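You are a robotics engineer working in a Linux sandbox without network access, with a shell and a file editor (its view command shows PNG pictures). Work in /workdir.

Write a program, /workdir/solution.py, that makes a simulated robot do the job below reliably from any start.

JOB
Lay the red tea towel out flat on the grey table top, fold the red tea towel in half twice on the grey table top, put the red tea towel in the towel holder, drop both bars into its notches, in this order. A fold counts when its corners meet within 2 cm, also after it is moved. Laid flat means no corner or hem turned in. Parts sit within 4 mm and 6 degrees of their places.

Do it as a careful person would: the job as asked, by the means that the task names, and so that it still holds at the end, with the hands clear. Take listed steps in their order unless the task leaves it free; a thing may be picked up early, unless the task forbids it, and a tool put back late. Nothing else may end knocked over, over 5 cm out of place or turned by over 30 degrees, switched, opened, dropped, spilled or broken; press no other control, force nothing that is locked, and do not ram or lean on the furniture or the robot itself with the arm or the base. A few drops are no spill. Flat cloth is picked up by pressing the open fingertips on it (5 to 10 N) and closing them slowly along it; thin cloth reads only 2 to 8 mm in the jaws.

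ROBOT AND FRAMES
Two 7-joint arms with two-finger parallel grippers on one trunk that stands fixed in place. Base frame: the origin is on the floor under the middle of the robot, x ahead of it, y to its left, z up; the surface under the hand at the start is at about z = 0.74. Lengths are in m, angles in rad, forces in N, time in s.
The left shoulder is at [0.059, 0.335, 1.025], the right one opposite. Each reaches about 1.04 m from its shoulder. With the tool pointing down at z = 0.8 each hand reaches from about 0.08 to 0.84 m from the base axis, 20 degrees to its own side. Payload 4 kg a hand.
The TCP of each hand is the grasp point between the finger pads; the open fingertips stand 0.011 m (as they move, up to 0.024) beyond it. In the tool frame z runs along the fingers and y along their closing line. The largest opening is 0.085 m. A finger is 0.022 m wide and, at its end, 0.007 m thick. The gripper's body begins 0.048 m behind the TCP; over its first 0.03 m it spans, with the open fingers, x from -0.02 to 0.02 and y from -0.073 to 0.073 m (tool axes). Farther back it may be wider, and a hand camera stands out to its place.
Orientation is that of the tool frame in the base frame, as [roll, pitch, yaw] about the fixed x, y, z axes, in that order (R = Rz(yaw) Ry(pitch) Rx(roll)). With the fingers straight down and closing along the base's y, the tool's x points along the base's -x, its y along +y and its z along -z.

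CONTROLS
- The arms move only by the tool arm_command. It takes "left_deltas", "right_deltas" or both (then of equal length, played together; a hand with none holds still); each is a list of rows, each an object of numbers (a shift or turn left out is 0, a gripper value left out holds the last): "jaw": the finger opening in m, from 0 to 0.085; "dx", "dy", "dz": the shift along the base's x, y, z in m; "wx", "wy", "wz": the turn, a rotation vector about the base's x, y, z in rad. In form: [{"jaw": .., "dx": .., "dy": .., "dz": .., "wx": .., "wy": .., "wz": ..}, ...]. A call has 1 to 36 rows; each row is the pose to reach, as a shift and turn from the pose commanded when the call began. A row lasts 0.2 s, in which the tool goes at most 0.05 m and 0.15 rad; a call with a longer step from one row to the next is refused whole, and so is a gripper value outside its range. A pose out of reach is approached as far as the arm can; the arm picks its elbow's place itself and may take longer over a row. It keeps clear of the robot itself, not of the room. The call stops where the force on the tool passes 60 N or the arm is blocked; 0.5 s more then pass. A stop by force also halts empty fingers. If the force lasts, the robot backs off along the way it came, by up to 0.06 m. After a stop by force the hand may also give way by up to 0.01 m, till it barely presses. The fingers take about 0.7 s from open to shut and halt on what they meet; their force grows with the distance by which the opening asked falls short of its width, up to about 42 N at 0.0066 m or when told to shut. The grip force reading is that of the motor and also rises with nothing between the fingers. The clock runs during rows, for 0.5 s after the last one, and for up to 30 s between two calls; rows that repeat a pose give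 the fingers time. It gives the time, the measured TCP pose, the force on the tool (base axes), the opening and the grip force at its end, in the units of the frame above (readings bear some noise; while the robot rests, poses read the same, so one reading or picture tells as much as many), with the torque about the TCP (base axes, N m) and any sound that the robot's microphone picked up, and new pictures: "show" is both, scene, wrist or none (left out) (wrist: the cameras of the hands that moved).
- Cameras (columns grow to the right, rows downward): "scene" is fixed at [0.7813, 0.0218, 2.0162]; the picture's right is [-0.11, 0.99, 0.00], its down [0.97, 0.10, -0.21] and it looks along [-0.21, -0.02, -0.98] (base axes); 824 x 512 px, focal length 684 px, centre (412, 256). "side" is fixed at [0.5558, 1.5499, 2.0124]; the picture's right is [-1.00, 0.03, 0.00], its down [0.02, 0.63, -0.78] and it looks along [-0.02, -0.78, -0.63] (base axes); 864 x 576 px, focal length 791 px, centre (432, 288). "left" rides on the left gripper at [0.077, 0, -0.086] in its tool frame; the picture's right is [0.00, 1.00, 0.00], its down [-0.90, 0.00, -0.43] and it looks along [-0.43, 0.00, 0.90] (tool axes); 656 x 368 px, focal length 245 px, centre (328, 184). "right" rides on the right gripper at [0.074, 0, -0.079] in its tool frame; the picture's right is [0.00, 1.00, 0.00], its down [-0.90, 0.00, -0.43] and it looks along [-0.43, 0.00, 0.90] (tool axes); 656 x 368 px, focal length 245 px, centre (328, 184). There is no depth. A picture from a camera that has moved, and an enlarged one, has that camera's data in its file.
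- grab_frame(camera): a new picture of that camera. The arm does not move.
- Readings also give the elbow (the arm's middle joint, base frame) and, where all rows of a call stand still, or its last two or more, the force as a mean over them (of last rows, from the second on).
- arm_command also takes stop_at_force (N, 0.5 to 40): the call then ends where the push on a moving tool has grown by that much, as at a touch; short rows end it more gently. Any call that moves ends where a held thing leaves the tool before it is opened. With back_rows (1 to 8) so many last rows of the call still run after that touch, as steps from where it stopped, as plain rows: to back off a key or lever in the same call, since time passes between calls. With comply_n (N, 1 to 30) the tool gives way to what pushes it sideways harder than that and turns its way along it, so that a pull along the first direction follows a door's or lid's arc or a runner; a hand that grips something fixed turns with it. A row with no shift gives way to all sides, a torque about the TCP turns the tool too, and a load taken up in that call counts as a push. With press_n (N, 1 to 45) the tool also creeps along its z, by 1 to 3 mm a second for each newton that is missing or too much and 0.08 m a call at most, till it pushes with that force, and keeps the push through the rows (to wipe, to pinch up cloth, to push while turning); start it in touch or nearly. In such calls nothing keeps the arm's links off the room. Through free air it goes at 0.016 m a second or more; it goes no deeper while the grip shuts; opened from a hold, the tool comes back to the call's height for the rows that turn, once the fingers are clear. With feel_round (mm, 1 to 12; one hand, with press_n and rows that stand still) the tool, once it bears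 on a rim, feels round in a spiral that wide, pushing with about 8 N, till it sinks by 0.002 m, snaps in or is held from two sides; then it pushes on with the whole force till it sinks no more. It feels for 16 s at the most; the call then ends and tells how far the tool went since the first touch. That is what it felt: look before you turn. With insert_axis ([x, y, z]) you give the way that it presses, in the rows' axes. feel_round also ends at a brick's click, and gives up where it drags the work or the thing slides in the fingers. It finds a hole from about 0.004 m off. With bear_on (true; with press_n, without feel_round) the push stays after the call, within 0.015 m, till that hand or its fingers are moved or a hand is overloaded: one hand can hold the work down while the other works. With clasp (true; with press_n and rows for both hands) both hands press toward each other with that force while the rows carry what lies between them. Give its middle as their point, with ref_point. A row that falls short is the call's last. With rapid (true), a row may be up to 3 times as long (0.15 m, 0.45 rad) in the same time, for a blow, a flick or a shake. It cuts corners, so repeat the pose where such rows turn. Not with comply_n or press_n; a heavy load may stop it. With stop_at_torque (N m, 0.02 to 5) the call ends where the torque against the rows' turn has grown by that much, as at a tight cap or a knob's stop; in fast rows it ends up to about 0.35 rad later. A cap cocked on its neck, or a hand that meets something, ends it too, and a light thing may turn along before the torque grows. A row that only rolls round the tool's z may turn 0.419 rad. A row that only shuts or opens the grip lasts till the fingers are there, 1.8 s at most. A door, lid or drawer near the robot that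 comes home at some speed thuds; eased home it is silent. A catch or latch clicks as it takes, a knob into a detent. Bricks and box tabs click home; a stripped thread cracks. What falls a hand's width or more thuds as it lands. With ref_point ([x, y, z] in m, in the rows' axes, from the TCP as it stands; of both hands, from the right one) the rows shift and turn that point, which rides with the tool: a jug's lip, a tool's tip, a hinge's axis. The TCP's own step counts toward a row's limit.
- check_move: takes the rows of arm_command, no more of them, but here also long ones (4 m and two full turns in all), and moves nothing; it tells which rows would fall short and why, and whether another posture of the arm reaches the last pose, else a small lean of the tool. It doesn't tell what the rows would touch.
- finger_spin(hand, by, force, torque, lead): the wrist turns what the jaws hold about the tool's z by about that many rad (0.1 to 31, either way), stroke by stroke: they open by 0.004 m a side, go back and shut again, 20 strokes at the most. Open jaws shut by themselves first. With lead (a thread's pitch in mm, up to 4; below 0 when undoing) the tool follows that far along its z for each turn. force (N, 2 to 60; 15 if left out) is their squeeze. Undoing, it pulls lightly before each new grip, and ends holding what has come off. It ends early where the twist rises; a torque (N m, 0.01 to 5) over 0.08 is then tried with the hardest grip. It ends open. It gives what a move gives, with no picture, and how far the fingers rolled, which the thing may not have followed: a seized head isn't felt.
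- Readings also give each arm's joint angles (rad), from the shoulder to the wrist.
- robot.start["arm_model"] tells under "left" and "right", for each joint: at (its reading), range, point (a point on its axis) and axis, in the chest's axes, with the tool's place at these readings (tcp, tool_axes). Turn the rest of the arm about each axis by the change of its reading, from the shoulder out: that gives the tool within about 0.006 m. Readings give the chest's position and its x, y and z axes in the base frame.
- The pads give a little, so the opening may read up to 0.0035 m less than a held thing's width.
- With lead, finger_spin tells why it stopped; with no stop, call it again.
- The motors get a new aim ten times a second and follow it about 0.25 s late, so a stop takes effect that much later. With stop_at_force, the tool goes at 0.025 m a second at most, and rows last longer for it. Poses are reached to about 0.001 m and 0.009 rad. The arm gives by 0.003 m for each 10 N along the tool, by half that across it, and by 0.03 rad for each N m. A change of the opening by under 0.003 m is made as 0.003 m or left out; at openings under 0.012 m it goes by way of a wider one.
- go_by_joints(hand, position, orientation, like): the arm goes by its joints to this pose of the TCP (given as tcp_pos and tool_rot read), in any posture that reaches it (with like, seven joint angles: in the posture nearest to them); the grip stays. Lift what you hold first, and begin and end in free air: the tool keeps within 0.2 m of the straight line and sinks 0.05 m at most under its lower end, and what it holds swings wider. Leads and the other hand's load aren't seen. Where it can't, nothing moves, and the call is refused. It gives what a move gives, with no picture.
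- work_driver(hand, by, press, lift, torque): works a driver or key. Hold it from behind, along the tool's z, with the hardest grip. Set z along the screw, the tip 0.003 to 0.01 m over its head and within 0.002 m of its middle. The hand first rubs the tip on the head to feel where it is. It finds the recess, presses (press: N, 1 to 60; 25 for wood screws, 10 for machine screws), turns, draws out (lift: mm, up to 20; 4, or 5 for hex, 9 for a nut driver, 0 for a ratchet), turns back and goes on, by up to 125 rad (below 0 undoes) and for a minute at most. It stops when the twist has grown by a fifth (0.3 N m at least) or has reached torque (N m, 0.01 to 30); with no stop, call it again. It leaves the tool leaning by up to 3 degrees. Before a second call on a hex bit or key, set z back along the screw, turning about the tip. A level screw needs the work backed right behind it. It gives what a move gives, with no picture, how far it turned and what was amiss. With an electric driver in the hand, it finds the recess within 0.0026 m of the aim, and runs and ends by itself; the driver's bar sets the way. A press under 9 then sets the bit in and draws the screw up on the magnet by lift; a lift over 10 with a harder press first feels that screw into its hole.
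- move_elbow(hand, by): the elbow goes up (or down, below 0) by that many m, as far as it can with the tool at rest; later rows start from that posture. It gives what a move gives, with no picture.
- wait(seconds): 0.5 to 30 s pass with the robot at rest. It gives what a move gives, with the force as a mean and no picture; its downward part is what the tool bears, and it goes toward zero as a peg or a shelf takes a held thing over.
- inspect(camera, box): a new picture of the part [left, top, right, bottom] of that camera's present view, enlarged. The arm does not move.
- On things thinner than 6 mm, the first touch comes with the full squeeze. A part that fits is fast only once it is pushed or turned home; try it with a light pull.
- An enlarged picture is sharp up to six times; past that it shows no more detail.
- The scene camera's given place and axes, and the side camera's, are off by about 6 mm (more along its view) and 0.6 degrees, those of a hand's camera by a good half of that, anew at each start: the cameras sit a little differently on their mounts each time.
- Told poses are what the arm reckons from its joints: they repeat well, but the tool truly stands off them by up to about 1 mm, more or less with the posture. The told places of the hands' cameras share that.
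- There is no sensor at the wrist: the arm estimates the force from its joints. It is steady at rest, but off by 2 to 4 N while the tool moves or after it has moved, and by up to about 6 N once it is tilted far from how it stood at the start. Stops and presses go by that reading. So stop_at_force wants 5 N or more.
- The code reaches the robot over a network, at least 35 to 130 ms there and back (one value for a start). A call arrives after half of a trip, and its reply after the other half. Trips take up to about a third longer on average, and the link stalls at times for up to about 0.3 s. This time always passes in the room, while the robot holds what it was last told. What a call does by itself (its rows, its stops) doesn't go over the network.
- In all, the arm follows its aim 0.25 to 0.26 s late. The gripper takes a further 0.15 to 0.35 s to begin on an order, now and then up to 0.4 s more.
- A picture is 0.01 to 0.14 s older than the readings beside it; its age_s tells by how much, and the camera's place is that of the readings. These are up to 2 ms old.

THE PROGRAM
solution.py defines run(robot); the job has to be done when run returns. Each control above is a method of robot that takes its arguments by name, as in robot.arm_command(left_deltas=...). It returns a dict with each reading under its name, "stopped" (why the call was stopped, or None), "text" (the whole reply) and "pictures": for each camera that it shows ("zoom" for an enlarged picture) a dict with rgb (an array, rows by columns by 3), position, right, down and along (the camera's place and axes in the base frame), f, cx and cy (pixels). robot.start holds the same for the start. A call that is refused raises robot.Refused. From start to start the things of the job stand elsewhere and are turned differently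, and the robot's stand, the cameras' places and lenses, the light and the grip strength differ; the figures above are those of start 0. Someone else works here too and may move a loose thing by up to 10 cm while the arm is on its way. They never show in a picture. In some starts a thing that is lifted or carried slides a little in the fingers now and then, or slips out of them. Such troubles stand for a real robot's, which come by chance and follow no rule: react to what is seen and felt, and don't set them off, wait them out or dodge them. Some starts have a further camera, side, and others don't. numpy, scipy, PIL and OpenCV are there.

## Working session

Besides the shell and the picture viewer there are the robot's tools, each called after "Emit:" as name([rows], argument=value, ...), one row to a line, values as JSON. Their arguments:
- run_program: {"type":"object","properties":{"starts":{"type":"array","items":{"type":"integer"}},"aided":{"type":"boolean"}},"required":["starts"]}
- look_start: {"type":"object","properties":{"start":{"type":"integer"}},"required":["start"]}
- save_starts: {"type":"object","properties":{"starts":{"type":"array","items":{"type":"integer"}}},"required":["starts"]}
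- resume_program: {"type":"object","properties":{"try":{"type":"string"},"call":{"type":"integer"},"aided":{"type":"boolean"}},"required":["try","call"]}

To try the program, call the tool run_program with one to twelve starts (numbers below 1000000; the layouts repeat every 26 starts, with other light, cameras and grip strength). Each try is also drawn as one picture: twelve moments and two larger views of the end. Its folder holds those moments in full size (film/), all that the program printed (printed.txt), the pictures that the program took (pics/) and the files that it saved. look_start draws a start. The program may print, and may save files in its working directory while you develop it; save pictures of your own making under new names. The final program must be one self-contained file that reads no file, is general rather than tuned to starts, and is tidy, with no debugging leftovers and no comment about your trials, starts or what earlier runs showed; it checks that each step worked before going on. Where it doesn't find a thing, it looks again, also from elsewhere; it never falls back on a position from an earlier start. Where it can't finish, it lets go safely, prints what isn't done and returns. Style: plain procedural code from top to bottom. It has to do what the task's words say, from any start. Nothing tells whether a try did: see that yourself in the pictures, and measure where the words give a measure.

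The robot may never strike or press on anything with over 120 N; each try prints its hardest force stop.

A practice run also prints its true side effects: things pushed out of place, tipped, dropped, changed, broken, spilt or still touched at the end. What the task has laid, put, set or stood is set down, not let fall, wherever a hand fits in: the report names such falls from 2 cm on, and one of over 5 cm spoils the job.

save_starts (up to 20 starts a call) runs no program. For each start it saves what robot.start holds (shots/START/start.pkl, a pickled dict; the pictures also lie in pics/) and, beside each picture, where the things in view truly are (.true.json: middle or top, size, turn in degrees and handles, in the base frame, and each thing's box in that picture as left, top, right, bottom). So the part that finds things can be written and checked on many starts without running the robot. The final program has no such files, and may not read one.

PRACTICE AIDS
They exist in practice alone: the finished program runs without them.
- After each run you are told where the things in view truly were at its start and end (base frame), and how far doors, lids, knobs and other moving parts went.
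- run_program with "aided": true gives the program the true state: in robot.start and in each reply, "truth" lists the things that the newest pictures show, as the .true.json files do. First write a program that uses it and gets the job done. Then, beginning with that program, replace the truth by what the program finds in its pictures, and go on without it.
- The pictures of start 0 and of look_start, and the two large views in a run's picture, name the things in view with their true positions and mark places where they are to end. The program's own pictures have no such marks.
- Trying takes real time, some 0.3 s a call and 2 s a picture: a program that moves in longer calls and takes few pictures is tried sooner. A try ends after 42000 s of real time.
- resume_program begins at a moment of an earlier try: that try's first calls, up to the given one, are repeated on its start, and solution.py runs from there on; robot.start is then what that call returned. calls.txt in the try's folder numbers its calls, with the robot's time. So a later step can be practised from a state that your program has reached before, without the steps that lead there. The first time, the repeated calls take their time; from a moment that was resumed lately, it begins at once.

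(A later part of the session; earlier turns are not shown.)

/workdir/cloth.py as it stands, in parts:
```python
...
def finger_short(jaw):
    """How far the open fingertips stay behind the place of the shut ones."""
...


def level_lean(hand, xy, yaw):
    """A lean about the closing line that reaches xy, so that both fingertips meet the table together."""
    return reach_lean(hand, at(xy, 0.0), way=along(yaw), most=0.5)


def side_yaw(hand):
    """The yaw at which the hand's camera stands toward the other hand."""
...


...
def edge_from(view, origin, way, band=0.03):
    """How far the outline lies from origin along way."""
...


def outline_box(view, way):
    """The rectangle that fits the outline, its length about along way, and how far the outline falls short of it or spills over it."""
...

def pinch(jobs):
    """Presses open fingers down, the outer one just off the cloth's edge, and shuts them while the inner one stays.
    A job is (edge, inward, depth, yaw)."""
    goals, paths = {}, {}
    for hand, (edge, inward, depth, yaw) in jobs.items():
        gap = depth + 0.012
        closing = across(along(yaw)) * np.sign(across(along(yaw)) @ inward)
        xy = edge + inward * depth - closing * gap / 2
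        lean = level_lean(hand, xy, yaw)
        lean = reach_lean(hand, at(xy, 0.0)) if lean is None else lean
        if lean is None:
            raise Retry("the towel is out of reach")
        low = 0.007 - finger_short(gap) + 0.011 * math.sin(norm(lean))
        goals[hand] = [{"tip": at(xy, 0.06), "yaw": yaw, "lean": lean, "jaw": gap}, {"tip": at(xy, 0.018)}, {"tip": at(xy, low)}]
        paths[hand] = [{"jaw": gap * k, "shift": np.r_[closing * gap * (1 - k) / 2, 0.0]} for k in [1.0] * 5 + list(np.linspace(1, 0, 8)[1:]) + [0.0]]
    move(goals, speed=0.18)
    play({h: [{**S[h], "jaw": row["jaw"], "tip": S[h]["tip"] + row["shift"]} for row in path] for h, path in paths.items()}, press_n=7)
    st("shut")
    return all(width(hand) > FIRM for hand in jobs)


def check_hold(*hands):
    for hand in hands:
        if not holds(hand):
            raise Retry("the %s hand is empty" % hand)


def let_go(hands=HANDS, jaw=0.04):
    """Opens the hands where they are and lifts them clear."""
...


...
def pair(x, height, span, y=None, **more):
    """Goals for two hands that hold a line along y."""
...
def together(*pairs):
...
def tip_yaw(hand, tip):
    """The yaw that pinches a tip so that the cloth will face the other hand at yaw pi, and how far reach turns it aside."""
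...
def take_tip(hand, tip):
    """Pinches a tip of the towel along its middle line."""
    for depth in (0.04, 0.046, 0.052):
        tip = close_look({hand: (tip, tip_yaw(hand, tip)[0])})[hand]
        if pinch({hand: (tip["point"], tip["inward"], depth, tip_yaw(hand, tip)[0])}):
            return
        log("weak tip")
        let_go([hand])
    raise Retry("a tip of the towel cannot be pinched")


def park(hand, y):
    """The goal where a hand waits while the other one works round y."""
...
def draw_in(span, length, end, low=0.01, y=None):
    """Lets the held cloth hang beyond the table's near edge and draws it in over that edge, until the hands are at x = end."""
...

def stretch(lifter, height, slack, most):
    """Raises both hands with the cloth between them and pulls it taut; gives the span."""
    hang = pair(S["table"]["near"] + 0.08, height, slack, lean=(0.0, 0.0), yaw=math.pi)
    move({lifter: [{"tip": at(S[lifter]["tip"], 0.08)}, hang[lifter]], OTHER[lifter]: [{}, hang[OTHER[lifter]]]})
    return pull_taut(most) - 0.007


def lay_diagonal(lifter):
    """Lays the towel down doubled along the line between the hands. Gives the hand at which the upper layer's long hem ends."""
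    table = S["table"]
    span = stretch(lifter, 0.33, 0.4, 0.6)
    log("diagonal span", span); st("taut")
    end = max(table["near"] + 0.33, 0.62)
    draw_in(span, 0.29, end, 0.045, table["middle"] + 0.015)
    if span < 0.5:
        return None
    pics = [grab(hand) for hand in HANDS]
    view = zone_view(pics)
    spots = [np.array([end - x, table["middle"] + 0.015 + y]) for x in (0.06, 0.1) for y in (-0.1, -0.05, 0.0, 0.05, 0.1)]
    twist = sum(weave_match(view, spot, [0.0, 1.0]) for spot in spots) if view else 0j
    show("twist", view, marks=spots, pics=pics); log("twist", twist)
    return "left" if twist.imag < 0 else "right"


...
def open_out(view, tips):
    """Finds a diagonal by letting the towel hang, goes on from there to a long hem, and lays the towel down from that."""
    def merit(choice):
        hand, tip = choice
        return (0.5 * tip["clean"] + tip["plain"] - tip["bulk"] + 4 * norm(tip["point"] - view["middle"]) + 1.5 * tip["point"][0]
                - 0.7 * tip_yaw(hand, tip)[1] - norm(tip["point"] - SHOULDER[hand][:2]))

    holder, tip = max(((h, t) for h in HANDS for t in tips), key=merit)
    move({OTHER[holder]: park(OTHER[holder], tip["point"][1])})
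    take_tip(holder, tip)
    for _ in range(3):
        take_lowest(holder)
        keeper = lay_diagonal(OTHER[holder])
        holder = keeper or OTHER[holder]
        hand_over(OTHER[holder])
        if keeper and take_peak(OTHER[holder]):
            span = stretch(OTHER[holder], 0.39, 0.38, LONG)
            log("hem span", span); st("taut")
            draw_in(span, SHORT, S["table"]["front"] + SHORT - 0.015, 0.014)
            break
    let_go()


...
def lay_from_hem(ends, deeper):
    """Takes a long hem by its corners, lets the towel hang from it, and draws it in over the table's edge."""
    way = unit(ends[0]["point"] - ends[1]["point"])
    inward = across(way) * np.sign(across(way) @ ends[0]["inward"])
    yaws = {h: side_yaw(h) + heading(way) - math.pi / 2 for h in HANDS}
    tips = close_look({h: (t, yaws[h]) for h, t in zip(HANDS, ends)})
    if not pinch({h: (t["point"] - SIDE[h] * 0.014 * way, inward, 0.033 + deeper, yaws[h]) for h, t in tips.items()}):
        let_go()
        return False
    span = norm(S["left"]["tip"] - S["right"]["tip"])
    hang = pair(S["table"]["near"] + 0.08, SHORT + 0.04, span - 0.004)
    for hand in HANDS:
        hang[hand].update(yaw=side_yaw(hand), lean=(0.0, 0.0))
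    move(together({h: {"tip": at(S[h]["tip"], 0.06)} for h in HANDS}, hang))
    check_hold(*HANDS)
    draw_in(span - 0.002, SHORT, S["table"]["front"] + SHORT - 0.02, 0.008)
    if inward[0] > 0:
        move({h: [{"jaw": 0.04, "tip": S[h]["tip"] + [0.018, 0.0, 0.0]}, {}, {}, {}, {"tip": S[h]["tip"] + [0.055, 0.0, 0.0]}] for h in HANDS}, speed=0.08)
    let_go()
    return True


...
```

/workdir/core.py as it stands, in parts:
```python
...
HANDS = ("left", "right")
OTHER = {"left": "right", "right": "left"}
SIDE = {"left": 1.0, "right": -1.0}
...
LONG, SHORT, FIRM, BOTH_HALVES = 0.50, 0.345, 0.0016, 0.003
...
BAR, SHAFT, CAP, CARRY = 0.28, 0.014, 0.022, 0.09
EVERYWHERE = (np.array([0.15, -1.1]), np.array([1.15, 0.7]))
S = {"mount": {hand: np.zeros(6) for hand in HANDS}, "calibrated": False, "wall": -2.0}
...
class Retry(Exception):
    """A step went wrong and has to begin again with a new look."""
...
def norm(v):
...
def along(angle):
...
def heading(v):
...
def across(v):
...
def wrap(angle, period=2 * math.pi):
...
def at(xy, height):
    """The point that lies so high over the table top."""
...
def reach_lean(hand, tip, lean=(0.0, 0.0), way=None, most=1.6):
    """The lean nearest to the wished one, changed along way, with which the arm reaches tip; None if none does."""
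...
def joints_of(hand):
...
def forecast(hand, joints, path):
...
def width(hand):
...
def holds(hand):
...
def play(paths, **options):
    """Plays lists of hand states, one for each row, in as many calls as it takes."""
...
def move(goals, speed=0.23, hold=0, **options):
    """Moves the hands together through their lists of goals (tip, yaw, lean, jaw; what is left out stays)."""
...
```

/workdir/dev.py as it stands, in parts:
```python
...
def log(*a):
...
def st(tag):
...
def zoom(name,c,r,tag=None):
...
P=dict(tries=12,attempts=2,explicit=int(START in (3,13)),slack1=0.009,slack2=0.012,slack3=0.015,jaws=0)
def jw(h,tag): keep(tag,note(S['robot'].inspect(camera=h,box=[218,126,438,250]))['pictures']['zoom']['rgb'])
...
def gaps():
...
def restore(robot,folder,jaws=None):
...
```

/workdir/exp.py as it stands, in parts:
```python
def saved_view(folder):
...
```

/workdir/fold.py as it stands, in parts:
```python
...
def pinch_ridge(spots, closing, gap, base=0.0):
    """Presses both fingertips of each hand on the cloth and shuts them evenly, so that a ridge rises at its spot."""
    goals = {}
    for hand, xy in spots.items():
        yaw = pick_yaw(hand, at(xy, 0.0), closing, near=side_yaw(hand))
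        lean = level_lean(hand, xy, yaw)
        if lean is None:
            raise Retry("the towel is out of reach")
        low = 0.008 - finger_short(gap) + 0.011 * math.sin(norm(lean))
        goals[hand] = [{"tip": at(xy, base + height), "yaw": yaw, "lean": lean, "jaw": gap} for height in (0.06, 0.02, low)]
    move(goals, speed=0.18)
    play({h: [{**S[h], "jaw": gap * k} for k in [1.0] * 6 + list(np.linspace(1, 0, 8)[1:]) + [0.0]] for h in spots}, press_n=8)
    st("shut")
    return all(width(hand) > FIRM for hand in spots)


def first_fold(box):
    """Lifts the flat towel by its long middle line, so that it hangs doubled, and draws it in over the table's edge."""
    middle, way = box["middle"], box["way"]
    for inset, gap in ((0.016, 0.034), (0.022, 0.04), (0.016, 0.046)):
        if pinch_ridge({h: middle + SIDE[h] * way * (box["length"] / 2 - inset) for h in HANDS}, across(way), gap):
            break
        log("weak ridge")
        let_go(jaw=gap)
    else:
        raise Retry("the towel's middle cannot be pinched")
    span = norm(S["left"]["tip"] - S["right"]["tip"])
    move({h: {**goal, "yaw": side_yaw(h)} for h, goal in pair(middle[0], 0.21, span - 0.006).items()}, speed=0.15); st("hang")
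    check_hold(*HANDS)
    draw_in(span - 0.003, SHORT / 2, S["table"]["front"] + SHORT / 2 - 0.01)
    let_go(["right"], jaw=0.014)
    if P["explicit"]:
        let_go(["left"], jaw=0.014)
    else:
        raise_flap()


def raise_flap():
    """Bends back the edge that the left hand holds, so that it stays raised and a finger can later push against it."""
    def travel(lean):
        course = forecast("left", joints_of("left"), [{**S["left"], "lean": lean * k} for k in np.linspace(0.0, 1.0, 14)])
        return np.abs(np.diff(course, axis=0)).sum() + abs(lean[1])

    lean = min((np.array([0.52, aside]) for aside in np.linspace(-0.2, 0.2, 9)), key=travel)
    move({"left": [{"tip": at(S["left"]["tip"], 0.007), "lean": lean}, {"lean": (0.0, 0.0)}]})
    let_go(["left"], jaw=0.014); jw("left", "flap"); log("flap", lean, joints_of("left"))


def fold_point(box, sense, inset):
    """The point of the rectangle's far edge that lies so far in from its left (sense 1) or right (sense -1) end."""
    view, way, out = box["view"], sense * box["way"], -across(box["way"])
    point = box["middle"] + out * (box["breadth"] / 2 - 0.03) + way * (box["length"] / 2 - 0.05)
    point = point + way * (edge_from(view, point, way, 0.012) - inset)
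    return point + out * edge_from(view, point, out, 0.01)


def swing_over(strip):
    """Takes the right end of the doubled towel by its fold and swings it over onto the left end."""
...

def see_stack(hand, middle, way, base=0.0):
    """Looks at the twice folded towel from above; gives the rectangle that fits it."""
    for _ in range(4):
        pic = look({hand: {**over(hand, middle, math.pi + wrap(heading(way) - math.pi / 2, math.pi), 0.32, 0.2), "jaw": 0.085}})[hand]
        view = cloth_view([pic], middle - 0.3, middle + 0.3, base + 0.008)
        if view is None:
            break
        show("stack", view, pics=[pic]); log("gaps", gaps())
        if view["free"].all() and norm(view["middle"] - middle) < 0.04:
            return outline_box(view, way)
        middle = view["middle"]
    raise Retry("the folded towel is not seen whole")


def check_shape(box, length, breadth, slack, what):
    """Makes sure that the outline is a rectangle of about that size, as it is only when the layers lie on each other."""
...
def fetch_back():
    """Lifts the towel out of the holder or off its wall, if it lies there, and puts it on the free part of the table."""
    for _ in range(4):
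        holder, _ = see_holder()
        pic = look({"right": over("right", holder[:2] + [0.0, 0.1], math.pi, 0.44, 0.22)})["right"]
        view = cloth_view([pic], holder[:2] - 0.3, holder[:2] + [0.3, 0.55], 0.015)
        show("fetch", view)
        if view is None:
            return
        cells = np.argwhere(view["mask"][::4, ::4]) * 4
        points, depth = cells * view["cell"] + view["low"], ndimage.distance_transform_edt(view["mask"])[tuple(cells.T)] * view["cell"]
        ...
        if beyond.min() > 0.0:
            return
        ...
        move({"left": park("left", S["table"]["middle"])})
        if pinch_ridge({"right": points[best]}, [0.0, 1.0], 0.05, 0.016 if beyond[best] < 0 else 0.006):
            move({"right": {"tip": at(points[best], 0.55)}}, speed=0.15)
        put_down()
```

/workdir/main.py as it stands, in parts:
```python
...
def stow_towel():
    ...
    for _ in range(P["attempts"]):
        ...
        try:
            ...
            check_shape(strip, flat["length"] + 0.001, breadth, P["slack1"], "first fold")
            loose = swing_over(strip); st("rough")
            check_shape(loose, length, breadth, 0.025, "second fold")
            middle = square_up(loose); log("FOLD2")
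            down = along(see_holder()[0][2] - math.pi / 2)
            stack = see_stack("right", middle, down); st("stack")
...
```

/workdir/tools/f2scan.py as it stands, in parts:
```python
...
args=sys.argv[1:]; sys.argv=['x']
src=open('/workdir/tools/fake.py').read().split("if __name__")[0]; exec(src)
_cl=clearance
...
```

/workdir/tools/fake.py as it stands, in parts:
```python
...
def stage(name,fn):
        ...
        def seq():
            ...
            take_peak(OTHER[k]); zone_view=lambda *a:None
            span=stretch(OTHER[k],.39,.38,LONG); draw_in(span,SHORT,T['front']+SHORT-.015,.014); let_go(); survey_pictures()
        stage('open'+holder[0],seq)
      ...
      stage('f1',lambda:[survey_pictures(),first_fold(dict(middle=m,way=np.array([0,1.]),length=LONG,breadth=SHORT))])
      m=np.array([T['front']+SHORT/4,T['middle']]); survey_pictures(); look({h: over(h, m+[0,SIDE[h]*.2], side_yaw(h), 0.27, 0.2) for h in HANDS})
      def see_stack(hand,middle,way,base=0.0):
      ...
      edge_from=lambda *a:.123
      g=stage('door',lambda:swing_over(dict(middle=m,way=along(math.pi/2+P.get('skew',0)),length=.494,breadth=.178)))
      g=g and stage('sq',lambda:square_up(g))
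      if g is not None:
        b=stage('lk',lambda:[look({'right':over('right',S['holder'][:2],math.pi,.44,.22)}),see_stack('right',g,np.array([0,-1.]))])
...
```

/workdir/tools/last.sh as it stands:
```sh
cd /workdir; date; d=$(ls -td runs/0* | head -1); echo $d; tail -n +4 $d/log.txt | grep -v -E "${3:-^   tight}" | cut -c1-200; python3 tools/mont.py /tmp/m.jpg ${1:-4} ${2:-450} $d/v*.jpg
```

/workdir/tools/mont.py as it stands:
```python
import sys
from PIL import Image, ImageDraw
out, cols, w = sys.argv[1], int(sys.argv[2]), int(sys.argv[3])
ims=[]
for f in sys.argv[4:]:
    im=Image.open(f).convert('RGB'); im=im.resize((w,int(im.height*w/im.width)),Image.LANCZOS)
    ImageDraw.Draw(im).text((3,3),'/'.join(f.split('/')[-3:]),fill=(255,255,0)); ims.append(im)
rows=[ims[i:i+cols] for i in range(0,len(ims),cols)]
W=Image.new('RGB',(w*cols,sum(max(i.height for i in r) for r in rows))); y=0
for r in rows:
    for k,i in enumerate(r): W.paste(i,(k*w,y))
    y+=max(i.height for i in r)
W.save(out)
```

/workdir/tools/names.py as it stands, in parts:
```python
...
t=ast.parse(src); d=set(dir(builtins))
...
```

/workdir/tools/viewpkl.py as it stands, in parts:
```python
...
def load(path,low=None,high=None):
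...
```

```bash
cd /workdir; head -5 runs/053_start3/calls.txt | cut -c1-300; grep -n "left the tool" runs/053_start*/calls.txt runs/045_start*/calls.txt | cut -c1-330 | head -20; python3 - <<'E'
import pickle
T=pickle.load(open('/workdir/runs/053_start3/joints.pkl','rb'));print(T[3][2].keys())
E
```

```text
1 7.9 s arm_command
2 11.1 s arm_command
3 15.3 s arm_command
4 17.7 s go_by_joints
5 20.7 s arm_command
dict_keys(['time_s', 'left_tcp_pos', 'left_tool_rot', 'left_joint angles', 'left_elbow', 'right_tcp_pos', 'right_tool_rot', 'right_joint angles', 'right_elbow'])
```

```bash
cd /workdir; cp fold.py tools/fold_053.py; cp cloth.py tools/cloth_053.py; cp main.py tools/main_053.py
python3 - <<'E'
import re
def sub(path, old, new, count=1):
    s=open(path).read(); assert s.count(old)>=1,(path,old); s=s.replace(old,new) if count==0 else s.replace(old,new,count); open(path,'w').write(s)
def between(path,a,b,new):
    s=open(path).read(); i=s.index(a); j=s.index(b,i); open(path,'w').write(s[:i]+new+s[j:])
sub('cloth.py','''def level_lean(hand, xy, yaw):
    """A lean about the closing line that reaches xy, so that both fingertips meet the table together."""
    return reach_lean(hand, at(xy, 0.0), way=along(yaw), most=0.5)''','''def level_lean(hand, xy, yaw, most=0.5):
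    """A lean about the closing line that reaches xy, so that both fingertips meet the table together."""
    return reach_lean(hand, at(xy, 0.0), way=along(yaw), most=most)''')
between('cloth.py','def pinch(jobs):','def check_hold','''def shut(jobs):
    """Presses the open fingers down and shuts them while the inner one stays. A job is (inward, gap)."""
    parts = [1.0] * 5 + list(np.linspace(1, 0, 8)[1:]) + [0.0]
    play({h: [{**S[h], "jaw": gap * k, "tip": S[h]["tip"] + np.r_[inward * gap * (1 - k) / 2, 0.0]} for k in parts] for h, (inward, gap) in jobs.items()}, press_n=7)
    st("shut")
    return all(width(hand) > FIRM for hand in jobs)


def pinch(jobs):
    """Takes the cloth's edge, the outer finger starting just off it. A job is (edge, inward, depth, yaw)."""
    goals, grips = {}, {}
    for hand, (edge, inward, depth, yaw) in jobs.items():
        gap = depth + 0.012
        closing = across(along(yaw)) * np.sign(across(along(yaw)) @ inward)
        xy = edge + inward * depth - closing * gap / 2
        lean = level_lean(hand, xy, yaw, 0.75)
        lean = reach_lean(hand, at(xy, 0.0)) if lean is None else lean
        if lean is None:
            raise Retry("the towel is out of reach")
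        low = 0.007 - finger_short(gap) + 0.011 * math.sin(norm(lean))
        goals[hand] = [{"tip": at(xy, 0.06), "yaw": yaw, "lean": lean, "jaw": gap}, {"tip": at(xy, 0.018)}, {"tip": at(xy, low)}]
        grips[hand] = (closing, gap)
    move(goals, speed=0.18)
    return shut(grips)


def lifts(hands):
    """Lifts what the hands have pinched a little; if one has no firm hold, they set it down again and let go."""
    spots = {h: S[h]["tip"] for h in hands}
    if all(width(hand) > FIRM for hand in hands):
        try:
            move({h: {"tip": at(spots[h], 0.075)} for h in hands}, speed=0.13, hold=1)
        except Retry as why:
            log("   lift:", str(why)[:70], [width(h) for h in hands])
        if all(holds(hand) for hand in hands):
            return True
        move({h: {"tip": at(spots[h], 0.012)} for h in hands}, speed=0.13)
    log("weak")
    let_go(hands)
    return False


''')
sub('cloth.py','''        if pinch({hand: (tip["point"], tip["inward"], depth, tip_yaw(hand, tip)[0])}):
            return
        log("weak tip")
        let_go([hand])
''','''        pinch({hand: (tip["point"], tip["inward"], depth, tip_yaw(hand, tip)[0])})
        if lifts([hand]):
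            return
''')
sub('cloth.py','''    if not pinch({h: (t["point"] - SIDE[h] * 0.014 * way, inward, 0.033 + deeper, yaws[h]) for h, t in tips.items()}):
        let_go()
        return False
''','''    pinch({h: (t["point"] - SIDE[h] * 0.014 * way, inward, 0.033 + deeper, yaws[h]) for h, t in tips.items()})
    if not lifts(HANDS):
        return False
''')
sub('cloth.py','''    move(together({h: {"tip": at(S[h]["tip"], 0.06)} for h in HANDS}, hang))
''','''    move(hang)
''')
sub('cloth.py','''    move({lifter: [{"tip": at(S[lifter]["tip"], 0.08)}, hang[lifter]], OTHER[lifter]: [{}, hang[OTHER[lifter]]]})
    return''','''    move(hang)
    return''')
sub('cloth.py','def stretch(lifter, height, slack, most):','def stretch(height, slack, most):')
sub('cloth.py','def lay_diagonal(lifter):','def lay_diagonal():')
sub('cloth.py','stretch(lifter, 0.33','stretch(0.33')
sub('cloth.py','lay_diagonal(OTHER[holder])','lay_diagonal()')
sub('cloth.py','stretch(OTHER[holder], 0.39','stretch(0.39')
sub('tools/fake.py','lay_diagonal(OTHER[holder])','lay_diagonal()')
sub('tools/fake.py','stretch(OTHER[k],.39','stretch(.39')
sub('fold.py','''    st("shut")
    return all(width(hand) > FIRM for hand in spots)
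''','''    st("shut")
''')
between('fold.py','def first_fold(box):','def see_stack','''def first_fold(box):
    """Lifts the flat towel by its long middle line, so that it hangs doubled, and draws it in over the table's edge."""
    middle, way, table = box["middle"], box["way"], S["table"]
    for inset, gap in ((0.016, 0.034), (0.022, 0.04), (0.016, 0.03)):
        pinch_ridge({h: middle + SIDE[h] * way * (box["length"] / 2 - inset) for h in HANDS}, across(way), gap)
        if lifts(HANDS):
            break
    else:
        raise Retry("the towel's middle cannot be pinched")
    span, y = norm(S["left"]["tip"] - S["right"]["tip"]), np.clip(0.05, table["middle"], table["left"] - LONG / 2 - 0.02)
    move({h: {**goal, "yaw": side_yaw(h)} for h, goal in pair(middle[0], 0.21, span - 0.006, y).items()}, speed=0.15); st("hang")
    check_hold(*HANDS)
    draw_in(span - 0.003, SHORT / 2, table["front"] + SHORT / 2 - 0.01, 0.01, y)
    let_go(jaw=0.014)


def take_fold(hand, strip, place, depth, yaw):
    """Pinches the doubled towel's fold so far to the left of its middle; gives whether the hold is firm."""
    out = -across(strip["way"])
    point = strip["middle"] + out * (strip["breadth"] / 2 - 0.03) + strip["way"] * place
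    return pinch({hand: (point + out * edge_from(strip["view"], point, out, 0.01), -out, depth, yaw)})


def fold_ends(strip):
    """How far to the left of the doubled towel's middle its fold ends, on the left and on the right."""
    point = strip["middle"] - across(strip["way"]) * (strip["breadth"] / 2 - 0.03)
    return [sense * edge_from(strip["view"], point, sense * strip["way"], 0.012) for sense in (1, -1)]


def raise_flap():
    """Bends back the edge that the left hand holds, so that it stays raised and a finger can later push against it."""
    def travel(lean):
        course = forecast("left", joints_of("left"), [{**S["left"], "lean": lean * k} for k in np.linspace(0.0, 1.0, 14)])
        return np.abs(np.diff(course, axis=0)).sum() + abs(lean[1])

    lean = min((np.array([0.52, aside]) for aside in np.linspace(-0.2, 0.2, 9)), key=travel)
    move({"left": [{"tip": at(S["left"]["tip"], 0.007), "lean": lean}, {"lean": (0.0, 0.0)}]})
    let_go(["left"], jaw=0.014); jw("left", "flap")


def take_both(out, gap):
    """Opens the left hand over the raised flap while its inner finger pins the cloth, and shuts it on both halves."""
    pin = S["left"]["tip"][:2]

    def state(jaw, angle):
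        spread, down = np.r_[out * math.cos(angle), math.sin(angle)], np.r_[out * math.sin(angle), -math.cos(angle)]
        tip = at(pin, 0.005 + 0.007 * math.sin(angle)) + spread * jaw / 2 + down * finger_short(jaw)
        return {**S["left"], "tip": tip, "lean": angle * out, "jaw": jaw}

    start = S["left"]["lean"] @ out
    path = [state(0.0, angle) for angle in np.linspace(start, 0.36, 4)[1:]] + [state(jaw, 0.36) for jaw in np.r_[np.linspace(0.012, gap, 6), gap, gap]]
    play({"left": path + [state(gap, angle) for angle in (0.24, 0.12, 0.0)]}); jw("left", "open")
    shut({"left": (-out, gap)})
    return width("left") > BOTH_HALVES


def second_fold(strip):
    """Swings the right end of the doubled towel over onto its left end, and takes both ends there in the left hand."""
    way, out = strip["way"], -across(strip["way"])
    left, right = fold_ends(strip)
    yaw = heading(out) + 1.5 * math.pi
    move({"right": park("right", strip["middle"][1] - 0.22)})
    if not take_fold("left", strip, left - 0.018, 0.024, yaw):
        raise Retry("the towel's left end is not firmly held")
    end = S["left"]["tip"][:2] - 0.003 * out
    raise_flap()
    if not take_fold("left", strip, right + 0.018, 0.023, yaw):
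        raise Retry("the towel's right end is not firmly held")
    jw("left", "regrip")
    start, legs = S["left"]["tip"][:2], []
    for part, back, height in SWING:
        angle = math.atan2(back + height / 2, (0.5 - part) * norm(end - start)) if part < 1.0 else math.pi
        legs.append({"tip": at(start + part * (end - start) - back * out, height), "yaw": yaw - angle, "lean": 0.3 * part ** 2 * out})
    move({"left": legs}, speed=0.15); st("door"); jw("left", "landed")
    check_hold("left")
    if P["jaws"]: zoom("scene", at(end - [0.06, 0.08], 0.0), 0.16, "door")
    if not (take_both(out, 0.046) or take_both(out, 0.054)):
        raise Retry("only one half of the folded towel is held")
    jw("left", "pair")


def square_up(strip):
    """Takes the other end of the first fold too, lets the layers hang straight, and lays the towel down beside the holder."""
    table, yaw = S["table"], S["left"]["yaw"]
    if not take_fold("right", strip, np.mean(fold_ends(strip)) + 0.028, 0.026, math.pi / 2 + wrap(yaw - math.pi / 2)):
        raise Retry("the folded towel is not firmly held")
    jw("right", "C")
    span, y = norm(S["left"]["tip"] - S["right"]["tip"]) - 0.002, max(table["middle"] - 0.06, -0.2)
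    move(pair(strip["middle"][0], 0.21, span, y, lean=(0.0, 0.0), yaw=math.pi / 2), speed=0.15, hold=2)
    st("hang"); log("gaps", gaps()); jw("left", "hang")
    check_hold(*HANDS)
    if width("left") < BOTH_HALVES:
        raise Retry("only one half of the folded towel is held")
    end = np.clip(S["holder"][0] + 0.07, table["front"] + 0.19, 0.68)
    draw_in(span, SHORT / 2, end, 0.012, y)
    let_go(jaw=0.03)
    move({"left": park("left", y + 0.1)})
    return np.array([end - 0.07, y])


''')
sub('fold.py','''        if pinch_ridge({"right": points[best]}, [0.0, 1.0], 0.05, 0.016 if beyond[best] < 0 else 0.006):
''','''        pinch_ridge({"right": points[best]}, [0.0, 1.0], 0.05, 0.016 if beyond[best] < 0 else 0.006)
        if holds("right"):
''')
sub('core.py','EVERYWHERE =','''SWING = ((0.05, 0.02, 0.075), (0.17, 0.04, 0.135), (0.335, 0.06, 0.17), (0.5, 0.07, 0.18), (0.665, 0.09, 0.165), (0.81, 0.105, 0.12),
         (0.905, 0.095, 0.07), (0.955, 0.06, 0.04), (0.987, 0.03, 0.022), (1.0, 0.0, 0.009))
EVERYWHERE =''')
sub('main.py','''            loose = swing_over(strip); st("rough")
            check_shape(loose, length, breadth, 0.025, "second fold")
            middle = square_up(loose); log("FOLD2")
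''','''            second_fold(strip)
            middle = square_up(strip); log("FOLD2")
''')
sub('tools/fake.py','''      g=stage('door',lambda:swing_over(dict(middle=m,way=along(math.pi/2+P.get('skew',0)),length=.494,breadth=.178)))
      g=g and stage('sq',lambda:square_up(g))
''','''      edge_from=lambda v,p,w,b:.247 if b==0.012 else .03 if b==0.01 else .123
      sp=dict(middle=m,way=along(math.pi/2+P.get('skew',0)),length=.494,breadth=.178,view=0)
      stage('door',lambda:second_fold(sp))
      g=stage('sq',lambda:square_up(sp))
''')
sub('tools/fake.py',"m=np.array([T['front']+SHORT/4,T['middle']]);","m=np.array([T['front']+SHORT/4,np.clip(0.05, T['middle'], T['left']-LONG/2-.02)]);")
E
python3 tools/names.py core.py find.py cloth.py fold.py bars.py main.py dev.py exp.py solution.py; time python3 tools/fake.py fold
```

```text
unused: ['jaws', 'jz', 'next_variant', 'on_plane', 'restore', 'saved_view', 'set_table', 'snap', 'tryit']
(0.578, 0.026) sv:e1 f1: door:e1d6 sq:g20[l4 0.10]e5 lk: in:w48[([-0.0, -0.103], 0)] fb:
(0.678, -0.424) sv: f1: door:e2d6 sq:g27 lk: in:[([-0.0, -0.101], 0)] fb:
(0.578, -0.374) sv: f1: door:e1d5 sq:g25[r4 0.10] lk: in:[([-0.0, -0.102], 0)] fb:
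(0.678, 0.026) sv: f1: door:e1d4 sq:g27 lk: in:w22e1[([0.0, -0.102], 0)] fb:
(0.778, 0.026) sv: f1: door:e1d7 sq:g28 lk: in:[([0.002, -0.104], -1)] fb:
(0.578, -0.174) sv: f1:[l4 0.10] door:e1d4 sq:g21[r4 0.09]e1 lk: in:[([-0.0, -0.103], 0)] fb:
(0.728, -0.324) sv: f1: door:e2d6 sq:g27 lk: in:[([0.0, -0.102], -1)] fb:
(0.728, -0.024) sv: f1: door: sq:g27 lk: in:[([0.0, -0.103], -1)] fb:
(0.628, -0.024) sv:e2 f1: door:e2d6 sq:g24e7 lk: in:[([-0.0, -0.103], 0)] fb:
(0.678, -0.074) sv:[r7 0.09]e1d5 f1: door:e1d4 sq:g27 lk: in:[([0.0, -0.102], 0)] fb:
(0.578, -0.274) sv: f1:[l4 0.09] door:e1d5 sq:g16[r4 0.10] lk: in:[([-0.0, -0.103], 0)] fb:
(0.778, -0.224) sv: f1: door:e2d6 sq:g27 lk: in:[([0.002, -0.104], -1)] fb:
(0.628, -0.224) sv: f1:[l4 0.10] door:e1d4 sq:g23[r4 0.09] lk: in:[([-0.0, -0.103], 0)] fb:
(0.778, -0.124) sv: f1: door: sq:g27 lk: in:[([0.002, -0.104], -1)] fb:
real	0m25.104s
user	0m25.109s
sys	0m0.092s
```

```bash
cd /workdir; cat > solution.py <<'E'
for f in ('core','find','cloth','fold','bars','main','dev','exp'): exec(open(f'/workdir/{f}.py').read())
def run(robot):
    restore(robot,'030_start13'); P['jaws']=1
    try:
        strip=outline_box(saved_view('030_start13'),[0,1.])
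        second_fold(strip)
        middle=square_up(strip)
        see_stack('right',middle,np.array([0,-1.])); st('stack')
    except (Trouble,Retry) as why: log('TROUBLE',why)
E
```

```text
(no output)
```

Emit:
resume_program(try="030_start13", call=64, aided=true)

```text
start 13: the program ran to its end; ended at 270 s after 29 calls; force stops 0; side effects: none; picture: runs/054_start13/film.png
truly, at the start (base frame, m): red tea towel middle [0.476, 0.128, 0.765], its own corners [[0.43, 0.209, 0.746], [0.386, 0.098, 0.741], [0.46, 0.003, 0.782], [0.596, 0.232, 0.741]], 19% lying open; grey table top top [0.628, -0.024, 0.74], turned -90.0 degrees; towel holder top [0.568, -0.324, 0.748], turned -90.0 degrees; dark wooden bar middle [0.334, -0.237, 0.751], turned 6.0 degrees; dark wooden bar middle [0.403, -0.319, 0.751], turned -180.0 degrees; towel holder middle [0.568, -0.324, 0.77], turned -90.0 degrees
truly, at the end (base frame, m): red tea towel middle [0.56, 0.141, 0.746], its own corners [[0.494, 0.273, 0.752], [0.488, 0.262, 0.749], [0.484, 0.244, 0.761], [0.533, 0.16, 0.743]], 25% lying open; grey table top top [0.628, -0.024, 0.74], turned -90.0 degrees; towel holder top [0.568, -0.324, 0.748], turned -90.0 degrees; dark wooden bar middle [0.334, -0.237, 0.751], turned 6.0 degrees; dark wooden bar middle [0.403, -0.319, 0.751], turned -180.0 degrees; tap handle middle [0.478, 0.724, 0.892], turned -90.0 degrees; ribbed cover nut middle [0.518, 0.724, 0.852], turned -90.0 degrees; scrap dish middle [0.393, 0.584, 0.751], turned -90.0 degrees; scaled cartridge middle [0.466, 0.869, 0.774], turned -90.0 degrees
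```

```bash
cd /workdir; bash tools/last.sh 4 450
```

```text
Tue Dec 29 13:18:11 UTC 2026
runs/054_start13
box [0.456, 0.19] 90.0 0.4936 0.1783 0.0079 0.0062 [0.001, 0.008, 0.003, 0.004] [0.501, 0.19] free 1.0
   elbow left 0.414 0.199 0.187 1.5 None
   elbow left 0.414 -0.6514 -0.648 4.4 None
[shut] t=215.8 real=1712 l:[0.529, 0.416, 0.743] y270 w=0.0027 F=[1.2, 0.9, 6.1] r:[0.39, -0.36, 0.99] y180 w=0.0852 F=[-1.0, 1.0, -0.6]
       [[0.375, 0.436, 0.754], [0.379, 0.431, 0.751], [0.375, -0.059, 0.741], [0.375, -0.055, 0.743]] 0.5 0.756 
[shut] t=228.3 real=1813 l:[0.529, -0.039, 0.743] y270 w=0.0039 F=[1.9, -0.2, 6.8] r:[0.39, -0.36, 0.99] y180 w=0.0852 F=[-1.4, 1.0, -1.2]
       [[0.368, 0.433, 0.754], [0.373, 0.428, 0.751], [0.379, -0.06, 0.741], [0.379, -0.055, 0.743]] 0.5 0.755 
[door] t=234.9 real=1885 l:[0.524, 0.417, 0.747] y90 w=0.0033 F=[-4.6, 0.9, 6.6] r:[0.389, -0.36, 0.99] y180 w=0.0852 F=[-0.7, 0.5, -1.1]
       [[0.385, 0.451, 0.754], [0.388, 0.445, 0.75], [0.45, 0.336, 0.75], [0.519, 0.333, 0.743]] 0.25 0.775 
[shut] t=242.2 real=1962 l:[0.527, 0.417, 0.745] y90 w=0.0048 F=[1.6, 0.3, 5.8] r:[0.39, -0.36, 0.99] y180 w=0.0852 F=[0.2, 0.6, -1.4]
       [[0.39, 0.457, 0.754], [0.393, 0.451, 0.75], [0.453, 0.343, 0.751], [0.522, 0.343, 0.744]] 0.24 0.774 
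[shut] t=250.4 real=2036 l:[0.526, 0.417, 0.745] y90 w=0.0048 F=[0.4, -1.1, 5.8] r:[0.518, 0.219, 0.745] y90 w=0.0021 F=[0.0, 0.0, 6.1]
       [[0.388, 0.456, 0.754], [0.392, 0.45, 0.75], [0.453, 0.342, 0.751], [0.524, 0.344, 0.744]] 0.23 0.777 
[hang] t=254.3 real=2070 l:[0.453, 0.227, 0.947] y90 w=0.0048 F=[-0.1, -0.2, 0.2] r:[0.453, 0.03, 0.945] y90 w=0.0021 F=[-1.8, 1.1, -0.9]
       [[0.441, 0.267, 0.795], [0.459, 0.257, 0.789], [0.461, 0.209, 0.813], [0.467, 0.156, 0.845]] 0.09 0.959 
gaps [0.021, 0.062, 0.124, 0.054, 0.064, 0.116]
[over] t=257.1 real=2093 l:[0.239, 0.228, 0.82] y90 w=0.0048 F=[-0.5, 0.6, 0.8] r:[0.241, 0.03, 0.82] y90 w=0.0021 F=[-1.0, 0.9, -0.3]
       [[0.24, 0.266, 0.666], [0.258, 0.256, 0.662], [0.261, 0.21, 0.687], [0.266, 0.16, 0.716]] 0.08 0.832 
[laid] t=260.6 real=2125 l:[0.637, 0.226, 0.752] y90 w=0.0051 F=[-1.4, 0.1, 0.5] r:[0.635, 0.031, 0.752] y90 w=0.0021 F=[-0.9, -0.1, 1.5]
       [[0.493, 0.27, 0.752], [0.487, 0.26, 0.749], [0.483, 0.242, 0.76], [0.535, 0.158, 0.743]] 0.24 0.765 
gaps [0.013, 0.099, 0.12, 0.022, 0.032, 0.112]
box [0.562, 0.143] -93.0 0.245 0.1789 0.0102 0.0079 [0.011, 0.007, 0.007, 0.014] [0.257, 0.191] free 1.0
[stack] t=270.2 real=2157 l:[0.39, 0.559, 0.989] y180 w=0.03 F=[-0.6, 1.0, 1.2] r:[0.548, 0.123, 0.951] y180 w=0.0852 F=[-0.2, 0.4, -1.5]
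       [[0.494, 0.273, 0.752], [0.488, 0.262, 0.749], [0.484, 0.244, 0.761], [0.533, 0.16, 0.743]] 0.25 0.767 
```

View /tmp/m.jpg

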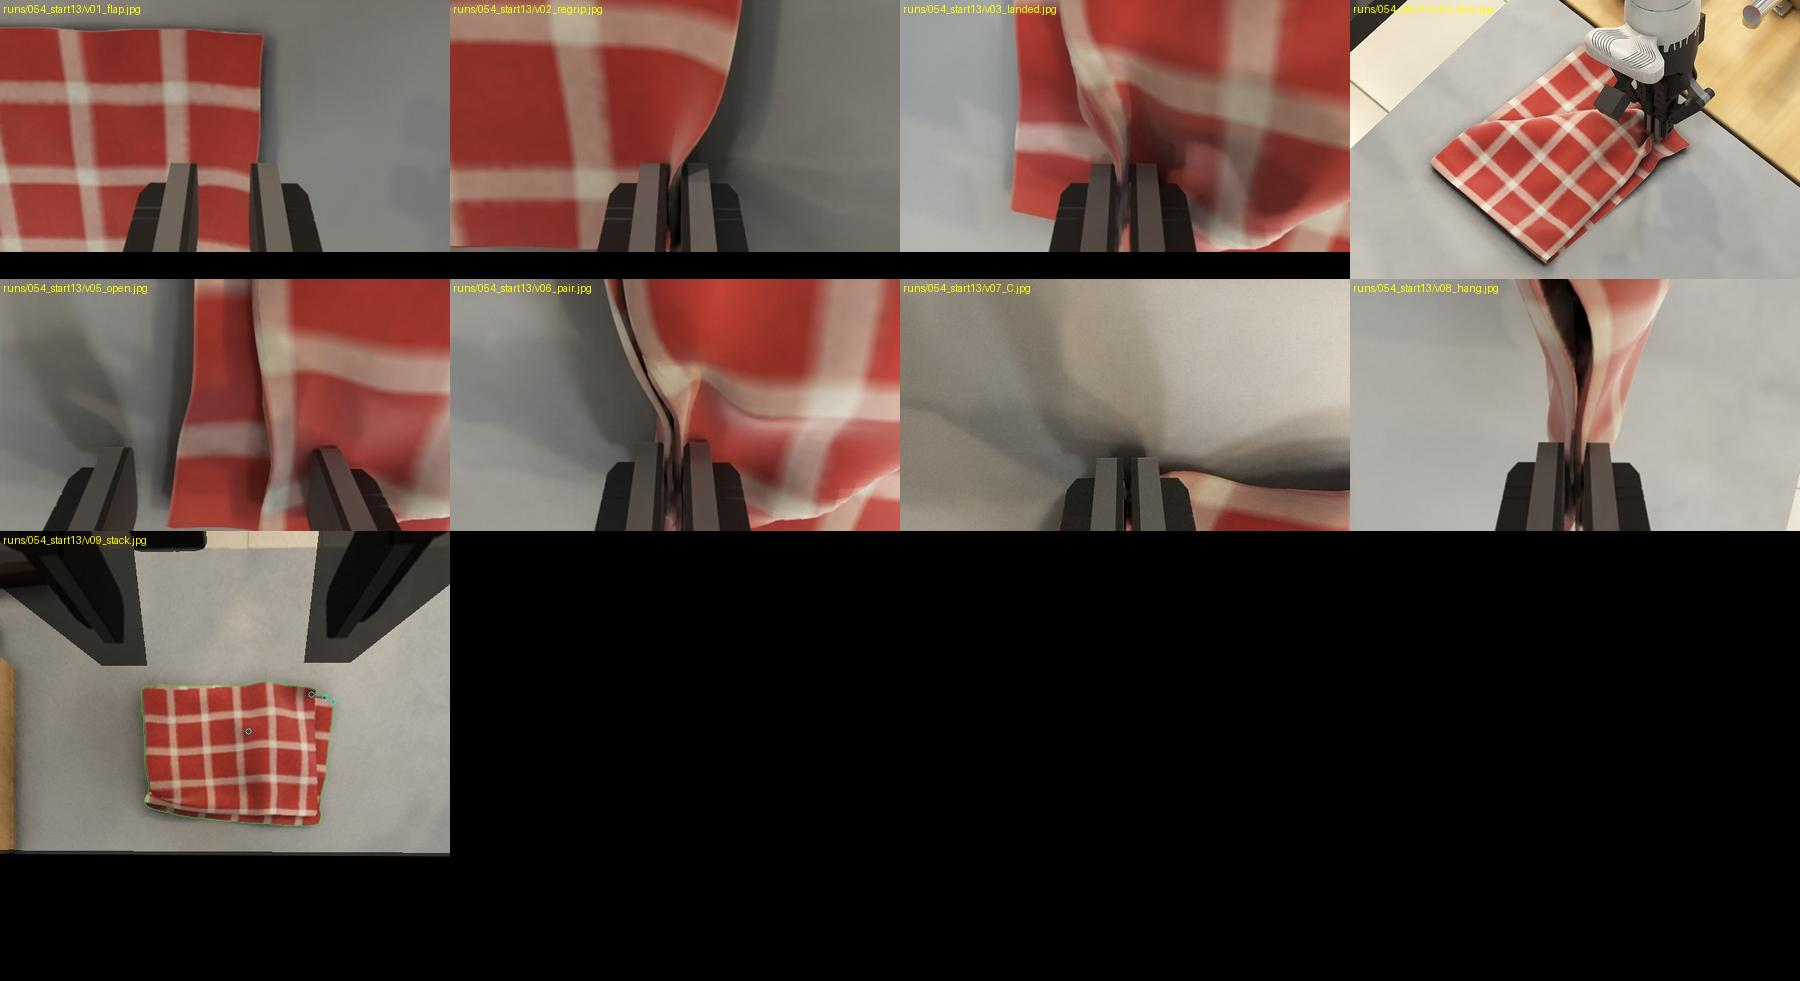

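```bash
cd /workdir; for d in runs/049_start13 runs/050_start13 runs/051_start13 runs/053_start*; do grep -A1 "^\[door\]" $d/log.txt | grep -v "^--" | sed -E 's/ real=[0-9]+//; s/ F=\[[^]]*\]//g' | cut -c1-150 | sed "s|^|${d:5:11} |"; done; python3 tools/mont.py /tmp/m.jpg 4 450 $(for d in runs/053_start{0,7,9,13,18}; do for f in $d/v*_landed.jpg; do n=$(basename $f | cut -c2- | cut -d_ -f1); ls $d/v$(printf %02d $((10#$n+1)))_stack.jpg; done; done 2>/dev/null)
```

```text
049_start13 [door] t=219.1 l:[0.469, 0.19, 0.915] y180 w=0.0027 r:[0.37, -0.359, 0.99] y180 w=0.0852
049_start13        [[0.372, 0.436, 0.754], [0.376, 0.43, 0.751], [0.44, 0.128, 0.768], [0.429, 0.138, 0.776]] 0.3 0.927 
049_start13 [door] t=222.8 l:[0.529, 0.418, 0.755] y90 w=0.0027 r:[0.37, -0.359, 0.99] y180 w=0.0852
049_start13        [[0.37, 0.436, 0.754], [0.374, 0.431, 0.75], [0.38, 0.381, 0.751], [0.386, 0.372, 0.747]] 0.26 0.779 
050_start13 [door] t=222.1 l:[0.529, 0.423, 0.748] y90 w=0.0027 r:[0.369, -0.36, 0.99] y180 w=0.0852
050_start13        [[0.366, 0.436, 0.754], [0.371, 0.431, 0.751], [0.372, 0.4, 0.748], [0.383, 0.37, 0.748]] 0.25 0.774 
051_start13 [door] t=235.9 l:[0.524, 0.42, 0.747] y90 w=0.0033 r:[0.37, -0.359, 0.99] y180 w=0.0852
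051_start13        [[0.371, 0.436, 0.754], [0.375, 0.43, 0.751], [0.375, 0.384, 0.755], [0.381, 0.358, 0.748]] 0.25 0.773 
053_start0 [door] t=457.2 l:[0.525, 0.446, 0.747] y89 w=0.0023 r:[0.39, -0.334, 0.99] y180 w=0.0851
053_start0        [[0.408, 0.389, 0.768], [0.403, 0.365, 0.759], [0.393, 0.474, 0.741], [0.392, 0.471, 0.742]] 0.25 0.779 
053_start13 [door] t=234.0 l:[0.519, 0.423, 0.747] y91 w=0.0036 r:[0.39, -0.358, 0.99] y180 w=0.0852
053_start13        [[0.377, 0.443, 0.749], [0.364, 0.432, 0.743], [0.364, 0.385, 0.747], [0.385, 0.345, 0.744]] 0.25 0.789 
053_start18 [door] t=524.6 l:[0.614, 0.446, 0.747] y90 w=0.0024 r:[0.483, -0.335, 0.99] y180 w=0.0847
053_start18        [[0.544, 0.388, 0.755], [0.575, 0.388, 0.743], [0.469, 0.465, 0.744], [0.472, 0.465, 0.743]] 0.24 0.777 
053_start18 [door] t=914.6 l:[0.615, 0.446, 0.746] y89 w=0.0024 r:[0.483, -0.336, 0.991] y180 w=0.0847
053_start18        [[0.571, 0.376, 0.743], [0.593, 0.367, 0.743], [0.477, 0.471, 0.741], [0.48, 0.47, 0.741]] 0.24 0.776 
053_start7 [door] t=221.1 l:[0.524, 0.263, 0.746] y90 w=0.0028 r:[0.39, -0.518, 0.99] y180 w=0.0852
053_start7        [[0.426, 0.183, 0.759], [0.487, 0.188, 0.743], [0.39, 0.29, 0.753], [0.396, 0.279, 0.75]] 0.24 0.781 
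053_start7 [door] t=894.0 l:[0.521, 0.264, 0.746] y90 w=0.0028 r:[0.39, -0.516, 0.99] y180 w=0.0852
053_start7        [[0.382, 0.227, 0.761], [0.409, 0.198, 0.753], [0.384, 0.292, 0.742], [0.385, 0.289, 0.741]] 0.25 0.781 
053_start9 [door] t=224.2 l:[0.433, 0.406, 0.99] y180 w=0.0853 r:[0.566, 0.088, 0.747] y90 w=0.0029
053_start9        [[0.421, 0.111, 0.749], [0.425, 0.106, 0.747], [0.444, 0.014, 0.756], [0.458, 0.0, 0.757]] 0.25 0.785 
053_start9 [door] t=560.0 l:[0.433, 0.411, 0.99] y180 w=0.0853 r:[0.563, 0.093, 0.747] y90 w=0.0029
053_start9        [[0.423, 0.122, 0.741], [0.422, 0.118, 0.754], [0.419, 0.078, 0.746], [0.415, 0.057, 0.765]] 0.25 0.771 
```

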